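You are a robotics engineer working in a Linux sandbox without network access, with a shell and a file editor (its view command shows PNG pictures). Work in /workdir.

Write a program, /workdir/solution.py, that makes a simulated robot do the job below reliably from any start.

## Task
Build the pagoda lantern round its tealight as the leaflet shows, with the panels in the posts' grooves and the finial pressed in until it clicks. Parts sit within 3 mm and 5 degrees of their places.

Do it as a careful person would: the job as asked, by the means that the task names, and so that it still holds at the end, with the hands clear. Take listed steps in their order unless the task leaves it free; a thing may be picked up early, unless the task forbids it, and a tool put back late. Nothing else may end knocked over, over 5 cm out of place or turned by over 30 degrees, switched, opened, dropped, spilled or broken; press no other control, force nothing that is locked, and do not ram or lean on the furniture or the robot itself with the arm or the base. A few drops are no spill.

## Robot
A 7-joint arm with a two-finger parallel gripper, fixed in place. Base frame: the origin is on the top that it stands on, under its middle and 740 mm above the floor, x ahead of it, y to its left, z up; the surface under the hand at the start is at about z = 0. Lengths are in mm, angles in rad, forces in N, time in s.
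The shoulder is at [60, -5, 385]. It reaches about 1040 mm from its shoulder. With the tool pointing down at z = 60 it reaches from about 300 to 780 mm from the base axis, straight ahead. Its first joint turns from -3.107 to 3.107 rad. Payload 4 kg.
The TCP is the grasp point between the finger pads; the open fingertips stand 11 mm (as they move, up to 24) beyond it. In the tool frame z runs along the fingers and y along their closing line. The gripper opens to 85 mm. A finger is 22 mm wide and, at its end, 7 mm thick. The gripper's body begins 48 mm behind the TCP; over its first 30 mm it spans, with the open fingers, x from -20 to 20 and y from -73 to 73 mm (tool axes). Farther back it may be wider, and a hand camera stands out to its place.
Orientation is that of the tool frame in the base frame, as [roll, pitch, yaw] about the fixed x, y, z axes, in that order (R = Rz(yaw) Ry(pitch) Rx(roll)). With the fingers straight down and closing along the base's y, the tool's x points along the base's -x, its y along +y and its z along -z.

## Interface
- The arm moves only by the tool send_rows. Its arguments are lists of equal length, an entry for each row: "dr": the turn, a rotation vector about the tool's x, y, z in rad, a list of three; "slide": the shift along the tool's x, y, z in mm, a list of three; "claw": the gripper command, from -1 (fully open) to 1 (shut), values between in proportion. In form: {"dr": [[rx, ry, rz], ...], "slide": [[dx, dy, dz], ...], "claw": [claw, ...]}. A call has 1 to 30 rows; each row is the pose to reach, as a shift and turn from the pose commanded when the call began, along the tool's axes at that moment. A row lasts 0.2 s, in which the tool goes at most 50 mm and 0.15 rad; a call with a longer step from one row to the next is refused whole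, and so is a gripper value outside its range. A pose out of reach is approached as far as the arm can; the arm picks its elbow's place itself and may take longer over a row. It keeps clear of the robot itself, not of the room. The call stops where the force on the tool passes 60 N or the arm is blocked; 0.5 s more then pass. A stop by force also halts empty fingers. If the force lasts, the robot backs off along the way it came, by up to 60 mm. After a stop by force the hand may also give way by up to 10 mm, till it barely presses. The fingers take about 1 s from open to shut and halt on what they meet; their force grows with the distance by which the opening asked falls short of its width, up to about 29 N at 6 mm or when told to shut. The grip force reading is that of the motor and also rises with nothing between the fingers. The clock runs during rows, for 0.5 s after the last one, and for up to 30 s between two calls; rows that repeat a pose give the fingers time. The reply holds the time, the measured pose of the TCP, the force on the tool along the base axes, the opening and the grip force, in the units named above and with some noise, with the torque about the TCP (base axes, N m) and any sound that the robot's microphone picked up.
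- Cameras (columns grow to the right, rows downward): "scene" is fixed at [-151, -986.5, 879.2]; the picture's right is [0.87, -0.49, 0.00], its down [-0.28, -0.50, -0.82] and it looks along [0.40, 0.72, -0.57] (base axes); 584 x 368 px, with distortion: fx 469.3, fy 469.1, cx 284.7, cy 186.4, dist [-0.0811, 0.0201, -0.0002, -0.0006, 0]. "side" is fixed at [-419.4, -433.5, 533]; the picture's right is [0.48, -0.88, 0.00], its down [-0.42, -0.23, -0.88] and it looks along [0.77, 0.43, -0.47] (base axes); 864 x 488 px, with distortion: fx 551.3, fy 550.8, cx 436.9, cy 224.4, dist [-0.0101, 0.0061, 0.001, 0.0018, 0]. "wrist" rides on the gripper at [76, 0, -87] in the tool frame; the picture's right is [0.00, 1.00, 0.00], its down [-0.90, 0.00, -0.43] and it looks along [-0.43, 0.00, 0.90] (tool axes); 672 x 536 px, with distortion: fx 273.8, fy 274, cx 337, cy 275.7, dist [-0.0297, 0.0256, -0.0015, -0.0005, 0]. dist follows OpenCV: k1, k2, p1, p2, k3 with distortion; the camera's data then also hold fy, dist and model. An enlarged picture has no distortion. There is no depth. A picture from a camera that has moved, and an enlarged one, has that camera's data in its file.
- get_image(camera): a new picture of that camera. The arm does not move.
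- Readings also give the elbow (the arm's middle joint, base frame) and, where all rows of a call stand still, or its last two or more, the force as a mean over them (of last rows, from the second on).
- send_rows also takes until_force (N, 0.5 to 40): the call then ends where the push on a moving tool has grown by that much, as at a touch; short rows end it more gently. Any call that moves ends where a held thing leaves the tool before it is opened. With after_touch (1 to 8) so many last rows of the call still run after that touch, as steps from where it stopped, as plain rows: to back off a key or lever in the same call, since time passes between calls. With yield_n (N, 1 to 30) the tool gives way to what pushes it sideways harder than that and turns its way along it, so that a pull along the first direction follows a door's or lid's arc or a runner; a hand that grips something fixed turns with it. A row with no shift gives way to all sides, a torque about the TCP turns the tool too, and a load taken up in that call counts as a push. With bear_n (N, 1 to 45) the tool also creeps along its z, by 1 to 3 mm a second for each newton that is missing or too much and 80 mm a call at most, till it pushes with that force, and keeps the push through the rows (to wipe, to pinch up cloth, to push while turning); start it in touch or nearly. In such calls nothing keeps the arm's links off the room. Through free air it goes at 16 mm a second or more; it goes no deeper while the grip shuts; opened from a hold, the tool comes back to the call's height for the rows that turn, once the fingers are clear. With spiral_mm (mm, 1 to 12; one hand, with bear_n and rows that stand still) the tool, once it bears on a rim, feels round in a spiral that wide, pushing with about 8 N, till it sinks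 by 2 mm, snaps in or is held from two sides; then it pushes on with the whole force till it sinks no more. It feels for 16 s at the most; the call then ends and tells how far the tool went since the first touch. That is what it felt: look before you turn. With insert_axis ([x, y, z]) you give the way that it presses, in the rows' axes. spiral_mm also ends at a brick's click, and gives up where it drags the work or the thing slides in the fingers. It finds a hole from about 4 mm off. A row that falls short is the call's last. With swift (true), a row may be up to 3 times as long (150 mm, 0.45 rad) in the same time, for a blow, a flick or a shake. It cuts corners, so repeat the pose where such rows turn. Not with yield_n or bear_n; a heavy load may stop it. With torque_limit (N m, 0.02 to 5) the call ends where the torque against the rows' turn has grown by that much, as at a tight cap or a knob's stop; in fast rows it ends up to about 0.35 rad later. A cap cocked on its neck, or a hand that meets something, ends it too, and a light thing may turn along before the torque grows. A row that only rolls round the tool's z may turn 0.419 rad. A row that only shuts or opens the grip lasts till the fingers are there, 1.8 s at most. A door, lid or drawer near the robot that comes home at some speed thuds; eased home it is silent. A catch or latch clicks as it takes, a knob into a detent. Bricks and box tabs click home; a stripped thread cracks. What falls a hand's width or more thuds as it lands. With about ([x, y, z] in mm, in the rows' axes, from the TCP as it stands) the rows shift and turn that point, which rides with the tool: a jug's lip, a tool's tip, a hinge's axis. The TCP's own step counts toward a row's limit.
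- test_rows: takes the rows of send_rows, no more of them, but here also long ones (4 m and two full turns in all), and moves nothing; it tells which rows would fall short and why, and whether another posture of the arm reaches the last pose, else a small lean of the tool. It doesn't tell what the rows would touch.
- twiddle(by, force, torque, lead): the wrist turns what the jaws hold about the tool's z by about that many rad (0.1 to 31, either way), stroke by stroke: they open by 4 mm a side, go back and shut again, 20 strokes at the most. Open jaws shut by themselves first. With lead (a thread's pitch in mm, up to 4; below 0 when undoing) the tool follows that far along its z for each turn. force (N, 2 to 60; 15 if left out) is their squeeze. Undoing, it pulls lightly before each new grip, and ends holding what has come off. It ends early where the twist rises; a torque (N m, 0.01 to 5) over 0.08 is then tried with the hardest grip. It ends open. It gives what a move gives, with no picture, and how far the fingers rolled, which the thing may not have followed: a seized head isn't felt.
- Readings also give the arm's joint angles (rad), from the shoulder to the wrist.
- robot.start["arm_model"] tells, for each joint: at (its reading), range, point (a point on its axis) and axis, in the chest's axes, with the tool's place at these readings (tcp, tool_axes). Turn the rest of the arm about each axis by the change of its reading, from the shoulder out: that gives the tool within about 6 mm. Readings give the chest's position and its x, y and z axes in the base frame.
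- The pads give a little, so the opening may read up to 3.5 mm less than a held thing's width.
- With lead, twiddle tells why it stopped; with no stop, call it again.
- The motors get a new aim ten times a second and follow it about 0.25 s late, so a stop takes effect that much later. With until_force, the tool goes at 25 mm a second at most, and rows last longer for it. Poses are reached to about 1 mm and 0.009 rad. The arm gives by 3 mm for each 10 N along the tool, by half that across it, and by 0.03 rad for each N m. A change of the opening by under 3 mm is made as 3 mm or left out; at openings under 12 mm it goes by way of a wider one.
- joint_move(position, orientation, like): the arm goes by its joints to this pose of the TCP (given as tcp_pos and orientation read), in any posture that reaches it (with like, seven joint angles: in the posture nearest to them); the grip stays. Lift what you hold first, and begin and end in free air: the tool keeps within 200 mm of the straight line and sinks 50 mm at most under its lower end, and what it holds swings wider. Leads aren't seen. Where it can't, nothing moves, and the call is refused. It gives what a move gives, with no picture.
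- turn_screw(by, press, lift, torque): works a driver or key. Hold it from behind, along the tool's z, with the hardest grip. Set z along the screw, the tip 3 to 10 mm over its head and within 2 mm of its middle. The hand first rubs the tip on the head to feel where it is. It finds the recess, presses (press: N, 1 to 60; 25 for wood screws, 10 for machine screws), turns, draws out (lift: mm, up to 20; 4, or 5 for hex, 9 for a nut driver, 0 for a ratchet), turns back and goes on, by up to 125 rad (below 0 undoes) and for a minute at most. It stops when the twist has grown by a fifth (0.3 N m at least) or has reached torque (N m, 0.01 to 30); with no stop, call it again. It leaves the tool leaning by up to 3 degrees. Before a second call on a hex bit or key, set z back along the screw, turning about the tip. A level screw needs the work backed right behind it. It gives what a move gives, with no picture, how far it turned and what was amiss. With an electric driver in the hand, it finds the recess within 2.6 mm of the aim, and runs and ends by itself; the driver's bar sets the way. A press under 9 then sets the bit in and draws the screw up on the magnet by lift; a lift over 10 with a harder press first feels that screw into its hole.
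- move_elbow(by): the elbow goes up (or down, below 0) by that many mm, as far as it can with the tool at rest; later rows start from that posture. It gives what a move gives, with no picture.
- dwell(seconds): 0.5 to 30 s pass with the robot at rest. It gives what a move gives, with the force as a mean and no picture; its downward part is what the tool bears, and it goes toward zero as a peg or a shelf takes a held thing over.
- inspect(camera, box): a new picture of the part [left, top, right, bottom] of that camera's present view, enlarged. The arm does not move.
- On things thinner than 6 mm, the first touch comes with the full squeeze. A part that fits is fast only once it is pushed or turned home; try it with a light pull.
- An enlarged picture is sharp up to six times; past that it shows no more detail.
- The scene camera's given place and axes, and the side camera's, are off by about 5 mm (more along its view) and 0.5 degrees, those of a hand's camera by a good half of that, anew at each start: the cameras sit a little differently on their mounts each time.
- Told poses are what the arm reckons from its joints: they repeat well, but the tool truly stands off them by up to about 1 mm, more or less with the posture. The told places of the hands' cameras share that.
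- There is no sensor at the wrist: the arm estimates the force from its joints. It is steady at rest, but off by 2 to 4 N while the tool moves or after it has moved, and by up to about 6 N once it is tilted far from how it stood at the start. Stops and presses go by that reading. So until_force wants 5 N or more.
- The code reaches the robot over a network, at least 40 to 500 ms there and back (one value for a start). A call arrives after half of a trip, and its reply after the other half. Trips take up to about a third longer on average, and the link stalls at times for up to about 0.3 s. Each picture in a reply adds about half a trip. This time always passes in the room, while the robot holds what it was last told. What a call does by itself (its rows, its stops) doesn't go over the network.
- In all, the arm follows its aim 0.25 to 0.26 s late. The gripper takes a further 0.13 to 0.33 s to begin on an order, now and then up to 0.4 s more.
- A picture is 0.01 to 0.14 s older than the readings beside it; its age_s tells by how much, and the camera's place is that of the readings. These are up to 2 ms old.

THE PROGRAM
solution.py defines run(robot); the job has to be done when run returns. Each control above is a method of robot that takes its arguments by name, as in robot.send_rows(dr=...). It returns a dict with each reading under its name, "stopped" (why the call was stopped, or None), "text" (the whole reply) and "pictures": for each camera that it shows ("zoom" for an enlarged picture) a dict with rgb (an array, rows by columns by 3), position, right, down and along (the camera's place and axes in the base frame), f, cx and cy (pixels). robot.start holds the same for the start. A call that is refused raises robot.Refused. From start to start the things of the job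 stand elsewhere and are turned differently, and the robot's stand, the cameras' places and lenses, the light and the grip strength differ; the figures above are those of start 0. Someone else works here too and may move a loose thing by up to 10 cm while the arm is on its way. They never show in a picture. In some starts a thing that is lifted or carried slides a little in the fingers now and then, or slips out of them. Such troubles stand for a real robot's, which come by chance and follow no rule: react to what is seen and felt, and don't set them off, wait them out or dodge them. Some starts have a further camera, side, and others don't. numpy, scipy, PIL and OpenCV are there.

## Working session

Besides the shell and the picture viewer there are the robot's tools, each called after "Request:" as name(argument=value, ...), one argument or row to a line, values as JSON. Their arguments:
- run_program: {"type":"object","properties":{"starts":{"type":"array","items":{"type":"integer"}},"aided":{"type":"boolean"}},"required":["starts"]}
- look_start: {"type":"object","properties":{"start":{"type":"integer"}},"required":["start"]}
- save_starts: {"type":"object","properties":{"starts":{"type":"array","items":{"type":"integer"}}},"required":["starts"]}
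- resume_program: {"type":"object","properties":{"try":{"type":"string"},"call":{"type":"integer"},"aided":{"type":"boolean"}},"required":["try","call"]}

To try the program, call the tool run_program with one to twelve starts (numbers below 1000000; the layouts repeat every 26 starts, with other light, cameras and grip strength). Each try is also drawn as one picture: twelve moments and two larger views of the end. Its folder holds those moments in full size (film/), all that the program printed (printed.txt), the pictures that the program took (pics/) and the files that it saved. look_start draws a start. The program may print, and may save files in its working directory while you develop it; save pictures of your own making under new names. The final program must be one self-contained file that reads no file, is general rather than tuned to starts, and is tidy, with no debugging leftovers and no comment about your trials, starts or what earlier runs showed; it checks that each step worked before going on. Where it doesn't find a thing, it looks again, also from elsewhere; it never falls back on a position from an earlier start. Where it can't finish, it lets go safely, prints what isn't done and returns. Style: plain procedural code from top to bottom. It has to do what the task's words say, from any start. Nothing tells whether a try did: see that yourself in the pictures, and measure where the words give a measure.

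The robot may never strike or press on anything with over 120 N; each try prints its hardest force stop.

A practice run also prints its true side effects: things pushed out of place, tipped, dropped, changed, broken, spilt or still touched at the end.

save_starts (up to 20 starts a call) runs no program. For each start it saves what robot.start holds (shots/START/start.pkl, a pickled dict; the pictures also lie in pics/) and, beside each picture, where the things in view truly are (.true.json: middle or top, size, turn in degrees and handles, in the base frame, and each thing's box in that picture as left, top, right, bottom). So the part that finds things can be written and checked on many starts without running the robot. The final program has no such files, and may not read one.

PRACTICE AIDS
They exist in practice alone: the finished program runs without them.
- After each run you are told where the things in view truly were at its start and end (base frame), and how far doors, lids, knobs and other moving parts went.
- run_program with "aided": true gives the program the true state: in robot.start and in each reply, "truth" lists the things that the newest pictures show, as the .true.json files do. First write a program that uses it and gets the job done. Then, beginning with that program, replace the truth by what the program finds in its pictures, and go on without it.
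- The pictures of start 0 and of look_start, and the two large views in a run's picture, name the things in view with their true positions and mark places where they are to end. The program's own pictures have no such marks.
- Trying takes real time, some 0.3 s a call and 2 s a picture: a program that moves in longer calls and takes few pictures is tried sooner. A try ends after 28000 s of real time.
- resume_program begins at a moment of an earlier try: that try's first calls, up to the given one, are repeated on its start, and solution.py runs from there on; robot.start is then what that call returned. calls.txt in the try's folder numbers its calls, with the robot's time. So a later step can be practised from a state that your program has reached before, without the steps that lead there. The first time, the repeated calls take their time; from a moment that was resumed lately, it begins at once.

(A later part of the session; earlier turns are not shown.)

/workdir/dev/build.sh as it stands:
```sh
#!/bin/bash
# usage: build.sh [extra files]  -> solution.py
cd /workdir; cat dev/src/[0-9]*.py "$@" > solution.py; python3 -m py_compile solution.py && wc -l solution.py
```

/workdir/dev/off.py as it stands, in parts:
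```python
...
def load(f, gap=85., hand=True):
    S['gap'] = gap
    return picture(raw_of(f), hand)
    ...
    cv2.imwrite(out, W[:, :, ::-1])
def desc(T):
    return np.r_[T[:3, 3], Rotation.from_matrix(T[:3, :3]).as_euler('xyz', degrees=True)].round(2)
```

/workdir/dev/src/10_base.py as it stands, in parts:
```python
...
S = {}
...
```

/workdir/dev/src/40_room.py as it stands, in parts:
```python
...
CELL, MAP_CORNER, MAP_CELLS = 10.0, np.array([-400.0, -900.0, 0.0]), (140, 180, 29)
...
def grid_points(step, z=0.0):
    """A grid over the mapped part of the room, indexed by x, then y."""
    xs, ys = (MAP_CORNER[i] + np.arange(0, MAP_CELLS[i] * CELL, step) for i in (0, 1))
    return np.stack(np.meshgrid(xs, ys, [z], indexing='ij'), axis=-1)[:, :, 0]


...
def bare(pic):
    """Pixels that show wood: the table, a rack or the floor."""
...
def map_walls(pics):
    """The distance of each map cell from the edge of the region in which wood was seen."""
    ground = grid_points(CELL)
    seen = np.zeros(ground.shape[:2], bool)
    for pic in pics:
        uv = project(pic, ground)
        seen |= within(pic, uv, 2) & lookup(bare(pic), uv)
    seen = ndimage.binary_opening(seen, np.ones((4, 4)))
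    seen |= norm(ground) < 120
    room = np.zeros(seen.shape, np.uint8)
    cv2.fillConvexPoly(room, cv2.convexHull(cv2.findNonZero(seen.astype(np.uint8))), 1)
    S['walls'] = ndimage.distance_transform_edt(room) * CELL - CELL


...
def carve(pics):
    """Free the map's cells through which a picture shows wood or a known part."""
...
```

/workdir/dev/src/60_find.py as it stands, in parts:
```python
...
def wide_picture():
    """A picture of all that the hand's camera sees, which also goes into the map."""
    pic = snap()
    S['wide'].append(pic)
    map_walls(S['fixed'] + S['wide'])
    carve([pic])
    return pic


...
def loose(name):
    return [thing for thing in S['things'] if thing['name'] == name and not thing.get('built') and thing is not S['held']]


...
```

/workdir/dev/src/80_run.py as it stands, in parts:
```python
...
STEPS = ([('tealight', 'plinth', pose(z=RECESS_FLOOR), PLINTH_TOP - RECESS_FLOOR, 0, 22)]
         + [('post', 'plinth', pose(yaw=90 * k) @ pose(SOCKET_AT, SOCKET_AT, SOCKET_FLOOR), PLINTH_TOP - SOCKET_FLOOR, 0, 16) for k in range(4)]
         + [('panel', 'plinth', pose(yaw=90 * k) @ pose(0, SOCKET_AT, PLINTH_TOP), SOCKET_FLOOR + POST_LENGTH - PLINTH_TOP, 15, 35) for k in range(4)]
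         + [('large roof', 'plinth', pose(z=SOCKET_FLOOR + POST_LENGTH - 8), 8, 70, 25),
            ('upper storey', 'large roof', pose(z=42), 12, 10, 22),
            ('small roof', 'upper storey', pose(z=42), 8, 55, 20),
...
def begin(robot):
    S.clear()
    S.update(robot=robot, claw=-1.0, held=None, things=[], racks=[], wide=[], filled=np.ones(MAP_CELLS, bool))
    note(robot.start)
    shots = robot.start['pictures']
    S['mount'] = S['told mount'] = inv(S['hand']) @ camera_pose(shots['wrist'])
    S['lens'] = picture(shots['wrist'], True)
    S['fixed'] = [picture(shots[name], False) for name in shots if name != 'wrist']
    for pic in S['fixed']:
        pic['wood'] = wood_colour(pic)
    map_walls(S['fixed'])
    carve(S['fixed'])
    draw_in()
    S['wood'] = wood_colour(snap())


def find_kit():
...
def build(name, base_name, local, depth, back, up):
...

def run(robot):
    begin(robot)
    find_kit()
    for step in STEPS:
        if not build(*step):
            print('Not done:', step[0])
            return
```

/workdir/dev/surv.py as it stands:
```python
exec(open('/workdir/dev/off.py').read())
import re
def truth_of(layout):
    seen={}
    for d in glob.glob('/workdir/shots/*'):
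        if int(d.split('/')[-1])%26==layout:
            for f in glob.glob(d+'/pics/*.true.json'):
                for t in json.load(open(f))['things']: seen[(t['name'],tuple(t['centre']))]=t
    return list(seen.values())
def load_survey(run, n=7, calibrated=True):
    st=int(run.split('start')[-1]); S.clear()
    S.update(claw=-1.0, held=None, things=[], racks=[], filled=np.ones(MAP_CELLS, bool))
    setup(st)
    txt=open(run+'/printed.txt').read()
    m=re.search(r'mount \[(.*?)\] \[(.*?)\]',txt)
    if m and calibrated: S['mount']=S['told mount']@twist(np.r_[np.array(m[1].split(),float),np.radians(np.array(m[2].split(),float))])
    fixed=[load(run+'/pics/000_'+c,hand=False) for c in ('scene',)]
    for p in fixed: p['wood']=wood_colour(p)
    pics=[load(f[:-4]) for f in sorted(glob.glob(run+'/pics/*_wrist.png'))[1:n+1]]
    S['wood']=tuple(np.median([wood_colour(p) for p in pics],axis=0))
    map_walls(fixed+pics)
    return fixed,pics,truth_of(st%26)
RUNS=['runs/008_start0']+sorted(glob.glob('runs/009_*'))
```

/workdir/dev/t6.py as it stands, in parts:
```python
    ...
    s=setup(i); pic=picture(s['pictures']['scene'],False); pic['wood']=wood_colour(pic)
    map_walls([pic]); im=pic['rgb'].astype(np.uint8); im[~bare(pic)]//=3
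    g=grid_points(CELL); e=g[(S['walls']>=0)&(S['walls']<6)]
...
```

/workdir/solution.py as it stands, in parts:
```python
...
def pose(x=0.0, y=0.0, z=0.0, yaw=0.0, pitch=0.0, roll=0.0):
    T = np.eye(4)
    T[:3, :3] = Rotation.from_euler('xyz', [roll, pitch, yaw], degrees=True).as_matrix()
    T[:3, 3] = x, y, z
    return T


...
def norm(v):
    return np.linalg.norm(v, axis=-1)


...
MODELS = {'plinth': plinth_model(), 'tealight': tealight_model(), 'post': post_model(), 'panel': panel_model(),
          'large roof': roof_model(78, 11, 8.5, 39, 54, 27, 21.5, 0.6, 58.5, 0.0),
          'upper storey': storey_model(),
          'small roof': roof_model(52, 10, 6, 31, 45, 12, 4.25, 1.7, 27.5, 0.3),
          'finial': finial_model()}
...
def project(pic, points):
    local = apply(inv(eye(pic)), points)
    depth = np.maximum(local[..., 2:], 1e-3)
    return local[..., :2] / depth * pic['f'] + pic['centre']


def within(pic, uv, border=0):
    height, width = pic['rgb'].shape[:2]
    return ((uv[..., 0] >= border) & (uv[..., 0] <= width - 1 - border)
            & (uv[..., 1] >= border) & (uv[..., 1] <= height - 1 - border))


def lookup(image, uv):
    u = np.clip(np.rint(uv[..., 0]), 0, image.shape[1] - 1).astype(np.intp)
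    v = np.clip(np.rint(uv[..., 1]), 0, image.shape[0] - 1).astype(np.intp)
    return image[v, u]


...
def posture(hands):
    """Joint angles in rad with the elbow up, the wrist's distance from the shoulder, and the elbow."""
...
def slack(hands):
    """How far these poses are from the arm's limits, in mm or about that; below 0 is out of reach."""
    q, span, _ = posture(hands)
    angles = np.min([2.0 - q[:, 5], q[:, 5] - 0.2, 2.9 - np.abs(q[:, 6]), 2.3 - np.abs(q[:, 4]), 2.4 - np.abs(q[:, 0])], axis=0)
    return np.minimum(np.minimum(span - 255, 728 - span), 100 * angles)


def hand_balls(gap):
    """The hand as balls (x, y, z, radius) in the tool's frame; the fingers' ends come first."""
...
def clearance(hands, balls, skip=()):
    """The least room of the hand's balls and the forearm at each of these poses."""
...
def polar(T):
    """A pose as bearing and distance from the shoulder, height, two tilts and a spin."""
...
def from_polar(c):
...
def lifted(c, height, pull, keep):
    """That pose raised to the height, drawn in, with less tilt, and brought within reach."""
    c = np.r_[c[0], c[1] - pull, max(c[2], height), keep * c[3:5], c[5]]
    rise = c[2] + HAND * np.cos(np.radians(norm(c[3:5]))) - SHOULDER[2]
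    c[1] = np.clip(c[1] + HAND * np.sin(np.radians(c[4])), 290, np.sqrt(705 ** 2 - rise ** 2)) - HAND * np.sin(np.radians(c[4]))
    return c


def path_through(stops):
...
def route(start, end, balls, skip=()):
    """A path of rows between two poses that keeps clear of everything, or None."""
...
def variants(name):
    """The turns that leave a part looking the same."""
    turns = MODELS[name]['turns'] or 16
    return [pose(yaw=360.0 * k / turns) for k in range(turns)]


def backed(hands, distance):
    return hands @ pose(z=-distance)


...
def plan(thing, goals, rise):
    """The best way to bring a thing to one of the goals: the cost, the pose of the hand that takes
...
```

Request:
run_program(
  starts=[22],
)

```text
start 22: the program crashed; ended at 0 s after 0 calls; force stops 0; side effects: none; picture: runs/010_start22/film.png
truly, at the start (base frame, mm): lantern plinth middle [375.0, 54.0, 12.0], turned -129.0 degrees; battery tealight middle [314.0, -60.0, 17.0], turned 178.0 degrees; grooved post middle [669.0, 181.0, 66.0], turned -135.0 degrees; fretwork panel middle [545.0, 284.0, 57.0], turned -135.0 degrees; grooved post middle [631.0, 143.0, 66.0], turned -135.0 degrees; fretwork panel middle [466.0, 204.0, 57.0], turned -135.0 degrees; grooved post middle [593.0, 105.0, 66.0], turned -135.0 degrees; fretwork panel middle [602.0, 227.0, 57.0], turned -135.0 degrees; grooved post middle [554.0, 66.0, 66.0], turned -135.0 degrees; fretwork panel middle [523.0, 148.0, 57.0], turned -135.0 degrees; large roof middle [289.0, -207.0, 27.0], turned 45.0 degrees; upper storey middle [363.0, -404.0, 25.0], turned 28.0 degrees; small roof middle [57.0, -440.0, 23.0], turned 51.0 degrees; brass finial middle [180.0, -281.0, 10.0], turned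 -26.0 degrees; leaflet middle [689.0, -49.0, 133.0], turned -123.0 degrees
truly, at the end (base frame, mm): lantern plinth middle [375.0, 54.0, 12.0], turned -129.0 degrees; battery tealight middle [314.0, -60.0, 17.0], turned 178.0 degrees; grooved post middle [669.0, 181.0, 66.0], turned -135.0 degrees; fretwork panel middle [545.0, 284.0, 57.0], turned -135.0 degrees; grooved post middle [631.0, 143.0, 66.0], turned -135.0 degrees; fretwork panel middle [466.0, 204.0, 57.0], turned -135.0 degrees; grooved post middle [593.0, 105.0, 66.0], turned -135.0 degrees; fretwork panel middle [602.0, 227.0, 57.0], turned -135.0 degrees; grooved post middle [554.0, 66.0, 66.0], turned -135.0 degrees; fretwork panel middle [523.0, 148.0, 57.0], turned -135.0 degrees; large roof middle [289.0, -207.0, 27.0], turned 45.0 degrees; upper storey middle [363.0, -404.0, 25.0], turned 28.0 degrees; small roof middle [57.0, -440.0, 23.0], turned 51.0 degrees; brass finial middle [180.0, -281.0, 10.0], turned -26.0 degrees; leaflet middle [689.0, -49.0, 133.0], turned -123.0 degrees
Traceback (most recent call last):
  File "solution.py", line 1359, in run
    begin(robot)
    ~~~~~^^^^^^^
  File "solution.py", line 1318, in begin
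    map_walls(S['fixed'])
    ~~~~~~~~~^^^^^^^^^^^^
  File "solution.py", line 543, in map_walls
    seen |= within(pic, uv, 2) & lookup(bare(pic), uv)
                                        ~~~~^^^^^
  File "solution.py", line 529, in bare
    warmth = tones(pic)[0]
             ~~~~~^^^^^
  File "solution.py", line 266, in tones
    red, blue = pic.get('wood', S['wood'])
                                ~^^^^^^^^
KeyError: 'wood'
```

```bash
cd /workdir; python3 - <<'EOF'
p='/workdir/dev/src/30_vision.py'; s=open(p).read()
s=s.replace("pic.get('wood', S['wood'])","pic.get('wood') or S['wood']")
open(p,'w').write(s)
EOF
dev/build.sh
```

```text
1373 solution.py
```

Request:
run_program(
  starts=[22],
  aided=true,
)

```text
start 22: the program ran to its end; ended at 174 s after 78 calls; force stops 0; side effects: none; picture: runs/011_start22/film.png
truly, at the start (base frame, mm): lantern plinth middle [375.0, 54.0, 12.0], turned -129.0 degrees; battery tealight middle [314.0, -60.0, 17.0], turned 178.0 degrees; grooved post middle [669.0, 181.0, 66.0], turned -135.0 degrees; fretwork panel middle [545.0, 284.0, 57.0], turned -135.0 degrees; grooved post middle [631.0, 143.0, 66.0], turned -135.0 degrees; fretwork panel middle [466.0, 204.0, 57.0], turned -135.0 degrees; grooved post middle [593.0, 105.0, 66.0], turned -135.0 degrees; fretwork panel middle [602.0, 227.0, 57.0], turned -135.0 degrees; grooved post middle [554.0, 66.0, 66.0], turned -135.0 degrees; fretwork panel middle [523.0, 148.0, 57.0], turned -135.0 degrees; large roof middle [289.0, -207.0, 27.0], turned 45.0 degrees; upper storey middle [363.0, -404.0, 25.0], turned 28.0 degrees; small roof middle [57.0, -440.0, 23.0], turned 51.0 degrees; brass finial middle [180.0, -281.0,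 10.0], turned -26.0 degrees; leaflet middle [689.0, -49.0, 133.0], turned -123.0 degrees
truly, at the end (base frame, mm): lantern plinth middle [375.0, 54.0, 12.0], turned -129.0 degrees; battery tealight middle [314.0, -60.0, 17.0], turned 178.0 degrees; grooved post middle [669.0, 181.0, 66.0], turned -135.0 degrees; fretwork panel middle [545.0, 284.0, 57.0], turned -135.0 degrees; grooved post middle [631.0, 143.0, 66.0], turned -135.0 degrees; fretwork panel middle [466.0, 204.0, 57.0], turned -135.0 degrees; grooved post middle [593.0, 105.0, 66.0], turned -135.0 degrees; fretwork panel middle [602.0, 227.0, 57.0], turned -135.0 degrees; grooved post middle [554.0, 66.0, 66.0], turned -135.0 degrees; fretwork panel middle [523.0, 148.0, 57.0], turned -135.0 degrees; large roof middle [289.0, -207.0, 27.0], turned 45.0 degrees; upper storey middle [363.0, -404.0, 25.0], turned 28.0 degrees; small roof middle [57.0, -440.0, 23.0], turned 51.0 degrees; brass finial middle [180.0, -281.0, 10.0], turned -26.0 degrees
Not done: tealight
```

```bash
cd /workdir; grep -v -e guess -e survey runs/011_start22/log.txt | cut -c1-190
```

```text
[60] examine plinth [377.5  60.    0.    0.    0.   52.5] -> [376.3   58.27   2.87   0.02  -0.02  50.56] 1.0
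[63] calibration view [377.23  57.77   2.79   0.15  -0.33  50.48] 1.0
[69] calibration view [370.37  54.28   3.08  -0.02   0.28  50.57] 1.0
[74] calibration view [373.9   58.7    0.58   0.17   0.06  50.29] 0.93
[77] calibration view [376.02  58.76   0.28   0.1   -0.    50.3 ] 0.99
[83] calibration view [379.01  52.04   1.94  -0.15  -0.33  50.42] 1.0
[86] calibration view [377.51  50.91   3.25  -0.31  -0.24  50.56] 1.0
[86] mount [1.3  2.7  2.97] [ 0.04  0.33 -0.01] plinth [374.67  53.95   0.3   -0.06  -0.03  50.56] misfit 1.47
[93] examine large roof [ 292.5 -202.5    0.     0.     0.    45. ] -> [ 288.75 -207.02    0.53   -0.05    0.02   45.19] 1.0
[101] examine small roof [  55.  -442.5    0.     0.     0.    52.5] -> [  56.69 -439.89    1.71   -0.04   -0.04   51.17] 1.0
[116] examine panel [602.5 227.5   8.    0.    0.   45. ] -> [601.34 226.71   7.51  -0.01  -0.1   44.91] 1.0
[116] examine panel [547.5 285.    8.    0.    0.   45. ] -> [544.18 283.91   6.56   0.13  -0.12  44.83] 0.97
[121] examine panel [522.5 147.5   8.    0.    0.   45. ] -> [521.81 147.5    7.31   0.2   -0.07  44.91] 1.0
[121] examine panel [467.5 205.    8.    0.    0.   45. ] -> [465.04 204.7    6.64   0.14  -0.15  44.83] 0.99
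[121] examine post [667.5 180.    8.    0.    0.    0. ] -> [669.95 180.79   8.07  -0.17  -0.37  42.86] 0.85
[121] examine post [552.5  65.    8.    0.    0.    0. ] -> [553.96  66.26   8.44   0.19  -0.2   43.45] 0.8
[121] examine post [630. 145.   8.   0.   0.   0.] -> [630.38 142.25   8.08   0.19  -0.    47.2 ] 0.84
[121] examine post [592.5 107.5   8.    0.    0.    0. ] -> [592.07 104.49   7.95   0.36  -0.18  47.07] 0.83
[137] examine upper storey [ 360.  -402.5    0.     0.     0.    30. ] -> [ 362.39 -403.66    1.45    0.03   -0.11   27.87] 0.81
[146] examine tealight [315. -60.   0.   0.   0.   0.] -> [314.15 -59.83   0.35  -0.     0.    -0.  ] 1.0
[158] examine finial [ 158.98 -285.27   16.7  -180.     75.   -172.5 ] -> [ 158.5  -289.01   16.81  180.     75.   -160.71] 0.6
[158] plan tealight cost 18.77 pick [-13.39 265.1   32.1    3.8   23.7   -9.11] place [ 10.46 319.53  51.05 -23.94   1.99  85.09]
[163] plan tealight cost 18.77 pick [-13.39 265.1   32.1    3.8   23.7   -9.11] place [ 10.46 319.53  51.05 -23.94   1.99  85.09]
[166] plan tealight cost 18.77 pick [-13.39 265.1   32.1    3.8   23.7   -9.11] place [ 10.46 319.53  51.05 -23.94   1.99  85.09]
[168] plan tealight cost 18.77 pick [-13.39 265.1   32.1    3.8   23.7   -9.11] place [ 10.46 319.53  51.05 -23.94   1.99  85.09]
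[170] plan tealight cost 18.77 pick [-13.39 265.1   32.1    3.8   23.7   -9.11] place [ 10.46 319.53  51.05 -23.94   1.99  85.09]
[172] plan tealight cost 18.77 pick [-13.39 265.1   32.1    3.8   23.7   -9.11] place [ 10.46 319.53  51.05 -23.94   1.99  85.09]
```

```bash
cd /workdir; cat > dev/src/89_log.py <<'EOF'


def desc(T):
    return np.r_[T[:3, 3], Rotation.from_matrix(T[:3, :3]).as_euler('xyz', degrees=True)].round(2)


def log(*a):
    import time
    np.set_printoptions(suppress=True, linewidth=200, precision=2)
    print('[%d %.0f %.0f]' % (getattr(S.get('robot'), 'calls', 0), S.get('reply', {}).get('clock', 0), time.process_time()),
          *[round(float(v), 2) if isinstance(v, (float, np.floating)) else v for v in a], file=open('log.txt', 'a'), flush=True)


class Counted:
    def __init__(self, robot, calls=0):
        self.robot, self.calls, self.start, self.Refused = robot, calls, robot.start, robot.Refused

    def __getattr__(self, name):
        def call(**k):
            r = getattr(self.robot, name)(**k)
            self.calls += 1
            if r.get('truth'):
                S['truth'] = r['truth']
            extra = {key: v for key, v in r.items() if key not in self.start and key not in ('truth', "joints allow a turn about the tool's z of")}
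            if r.get('stopped') or extra:
                log('REPLY', name, r.get('stopped'), extra)
            return r
        return call


def checkpoint(tag):
    import pickle
    slim = lambda p: {k: (v.astype(np.uint8) if k == 'rgb' else v) for k, v in p.items() if k in ('rgb', 'f', 'centre', 'told', 'hand', 'gap', 'wood')}
    state = {k: v for k, v in S.items() if k not in ('robot', 'distance', 'wide', 'fixed', 'lens', 'filled', 'reply')}
    state.update(filled=np.packbits(S['filled']), lens=slim(S['lens']), calls=S['robot'].calls, reply={k: v for k, v in S['reply'].items() if k != 'pictures'})
    import gzip
    pickle.dump(state, gzip.open('state_%s_%d.pkl.gz' % (tag, S['robot'].calls), 'wb', 1))


def restore(path):
    import pickle, gzip
    S.clear()
    S.update(pickle.load(gzip.open(path, 'rb')))
    S['filled'] = np.unpackbits(S['filled'])[:np.prod(MAP_CELLS)].reshape(MAP_CELLS).astype(bool)
    S['lens']['rgb'] = S['lens']['rgb'].astype(np.float32)
    S['wide'], S['fixed'] = [], []
    carve([])
EOF
python3 - <<'EOF'
p='/workdir/dev/src/40_room.py'; s=open(p).read()
s=s.replace('''    """The distance of each map cell from the edge of the region in which wood was seen."""
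    ground = grid_points(CELL)
    seen = np.zeros(ground.shape[:2], bool)
    for pic in pics:
        uv = project(pic, ground)
        seen |= within(pic, uv, 2) & lookup(bare(pic), uv)
    seen = ndimage.binary_opening(seen, np.ones((4, 4)))
    seen |= norm(ground) < 120
''','''    """The distance of each map cell from the edge of the region in which wood was seen."""
    ground = grid_points(CELL)
    for pic in pics:
        uv = project(pic, ground)
        S['table'] |= within(pic, uv, 2) & lookup(bare(pic), uv)
    seen = ndimage.binary_opening(S['table'], np.ones((4, 4))) | (norm(ground) < 120)
''')
open(p,'w').write(s)
p='/workdir/dev/src/60_find.py'; s=open(p).read()
s=s.replace("map_walls(S['fixed'] + S['wide'])","map_walls([pic])")
open(p,'w').write(s)
p='/workdir/dev/src/80_run.py'; s=open(p).read()
s=s.replace("filled=np.ones(MAP_CELLS, bool))","filled=np.ones(MAP_CELLS, bool),\n             table=np.zeros(MAP_CELLS[:2], bool))")
s=s.replace('''def run(robot):
    begin(robot)
    find_kit()
    for step in STEPS:
''','''def run(robot):
    robot = Counted(robot)  # dev
    begin(robot)
    find_kit()
    for step in STEPS:
        checkpoint(len([t for t in S['things'] if t.get('built')]))  # dev
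''')
open(p,'w').write(s)
EOF
cat > dev/resume.sh <<'EOF'
#!/bin/bash
# usage: resume.sh state-file  -> solution.py that goes on from that state
cd /workdir; cat > /tmp/res.py <<EOT


def run(robot):
    restore('/workdir/$1')
    S['robot'] = Counted(robot, S['calls'])
    for step in STEPS[len([t for t in S['things'] if t.get('built')]) - 1:]:
        checkpoint(len([t for t in S['things'] if t.get('built')]))
        if not build(*step):
            print('Not done:', step[0])
            return
EOT
dev/build.sh /tmp/res.py
EOF
chmod +x dev/resume.sh
cat > dev/t10.py <<'EOF'
exec(open('dev/surv.py').read())
fixed,pics,truth=load_survey('runs/009_start22')
S['things']=[dict(name=[n for n in MODELS if n in t['name']][0],pose=pose(*t['centre'][:2],t['foot_top_z'][0],t['yaw'])) for t in truth if t['name'] not in('leaflet','brass finial')]
t0=time.time(); carve(fixed+pics); print(time.time()-t0)
th=loose('tealight')[0]; pl=loose('plinth')[0]
c,pick,k=plan(th,[pl['pose']@pose(z=19)@v for v in variants('tealight')],27)
end=backed(pick,38); start=from_polar(np.array([[-60,330,250,0,-25,0.]]))[0]
print(clearance(np.array([start,end]),hand_balls(54)), slack(np.array([start,end])))
a,b=polar(start),polar(end)
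h=path_through([a,a,lifted(a,165,0,0),lifted(b,165,0,0),b,b]); print(slack(h)); print(clearance(h,hand_balls(54))); print(np.abs(np.diff(posture(h)[0],axis=0)).max())
print(route(start,end,hand_balls(54)) is not None)
H=S['filled'].shape[2]-np.argmax(S['filled'][:,:,::-1],axis=2); H[~S['filled'].any(axis=2)]=0
im=cv2.applyColorMap((H*8).astype(np.uint8),cv2.COLORMAP_JET); im[S['walls']<0]//=3
cv2.imwrite('out/a.png',cv2.resize(im[::-1,::-1],None,fx=5,fy=5,interpolation=0))
EOF
sed -i "s/filled=np.ones(MAP_CELLS, bool))/filled=np.ones(MAP_CELLS, bool), table=np.zeros(MAP_CELLS[:2], bool))/" dev/surv.py
sed -i "s/^def desc(T):/def log(*a): print(*a)\ndef desc(T):/" dev/off.py
python3 dev/t10.py
```

```text
0.4601311683654785
plan tealight cost 18.831127194727017 pick [-13.46 264.96  31.75   4.6   23.56 -11.04] place [ 10.45 319.88  50.75 -23.93   1.86  85.55]
[12.1  29.27] [-12.06  47.46]
[-12.06   7.09  24.25  40.04  54.83  50.97  47.02  43.    38.9   34.71  30.43  26.05  21.58  17.01  23.31  30.51  38.56  47.46]
[12.1  17.39 23.09 28.67 32.37 38.66 40.   40.   40.   40.   40.   40.   40.   40.   40.   40.   39.26 29.27]
0.19146808629545398
True
```

View /workdir/out/a.png

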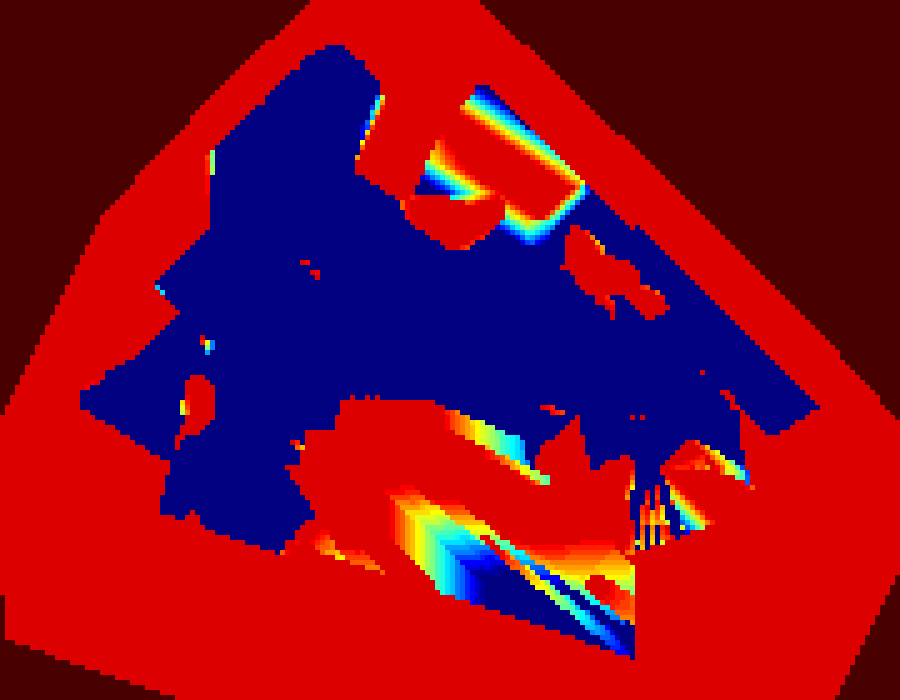

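```bash
cd /workdir; ls; ls dev dev/src runs; wc -l dev/src/*.py; cat dev/build.sh dev/resume.sh
```

```text
__pycache__
dev
out
pics
runs
shots
solution.py
start0
dev:
aid.py
build.sh
dims.py
lib0.py
meas.py
off.py
resume.sh
sheet.py
src
surv.py
t1.py
t10.py
t2.py
t3.py
t4.py
t5.py
t6.py
t7.py
t8.py
t9.py
x1.py

dev/src:
10_base.py
20_models.py
30_vision.py
40_room.py
50_arm.py
55_spot.py
60_find.py
70_handle.py
80_run.py
89_log.py

runs:
003_start21
004_start21
005_start21
006_start22
008_start0
008_start22
009_start1
009_start11
009_start12
009_start17
009_start21
009_start22
009_start23
009_start24
009_start25
009_start3
009_start5
009_start8
010_start22
011_start22
   71 dev/src/10_base.py
  138 dev/src/20_models.py
  291 dev/src/30_vision.py
   88 dev/src/40_room.py
  204 dev/src/50_arm.py
   69 dev/src/55_spot.py
  198 dev/src/60_find.py
  231 dev/src/70_handle.py
   75 dev/src/80_run.py
   47 dev/src/89_log.py
 1412 total
#!/bin/bash
# usage: build.sh [extra files]  -> solution.py
cd /workdir; cat dev/src/[0-9]*.py "$@" > solution.py; python3 -m py_compile solution.py && wc -l solution.py
#!/bin/bash
# usage: resume.sh state-file  -> solution.py that goes on from that state
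cd /workdir; cat > /tmp/res.py <<EOT


def run(robot):
    restore('/workdir/$1')
    S['robot'] = Counted(robot, S['calls'])
    for step in STEPS[len([t for t in S['things'] if t.get('built')]) - 1:]:
        checkpoint(len([t for t in S['things'] if t.get('built')]))
        if not build(*step):
            print('Not done:', step[0])
            return
EOT
dev/build.sh /tmp/res.py
```

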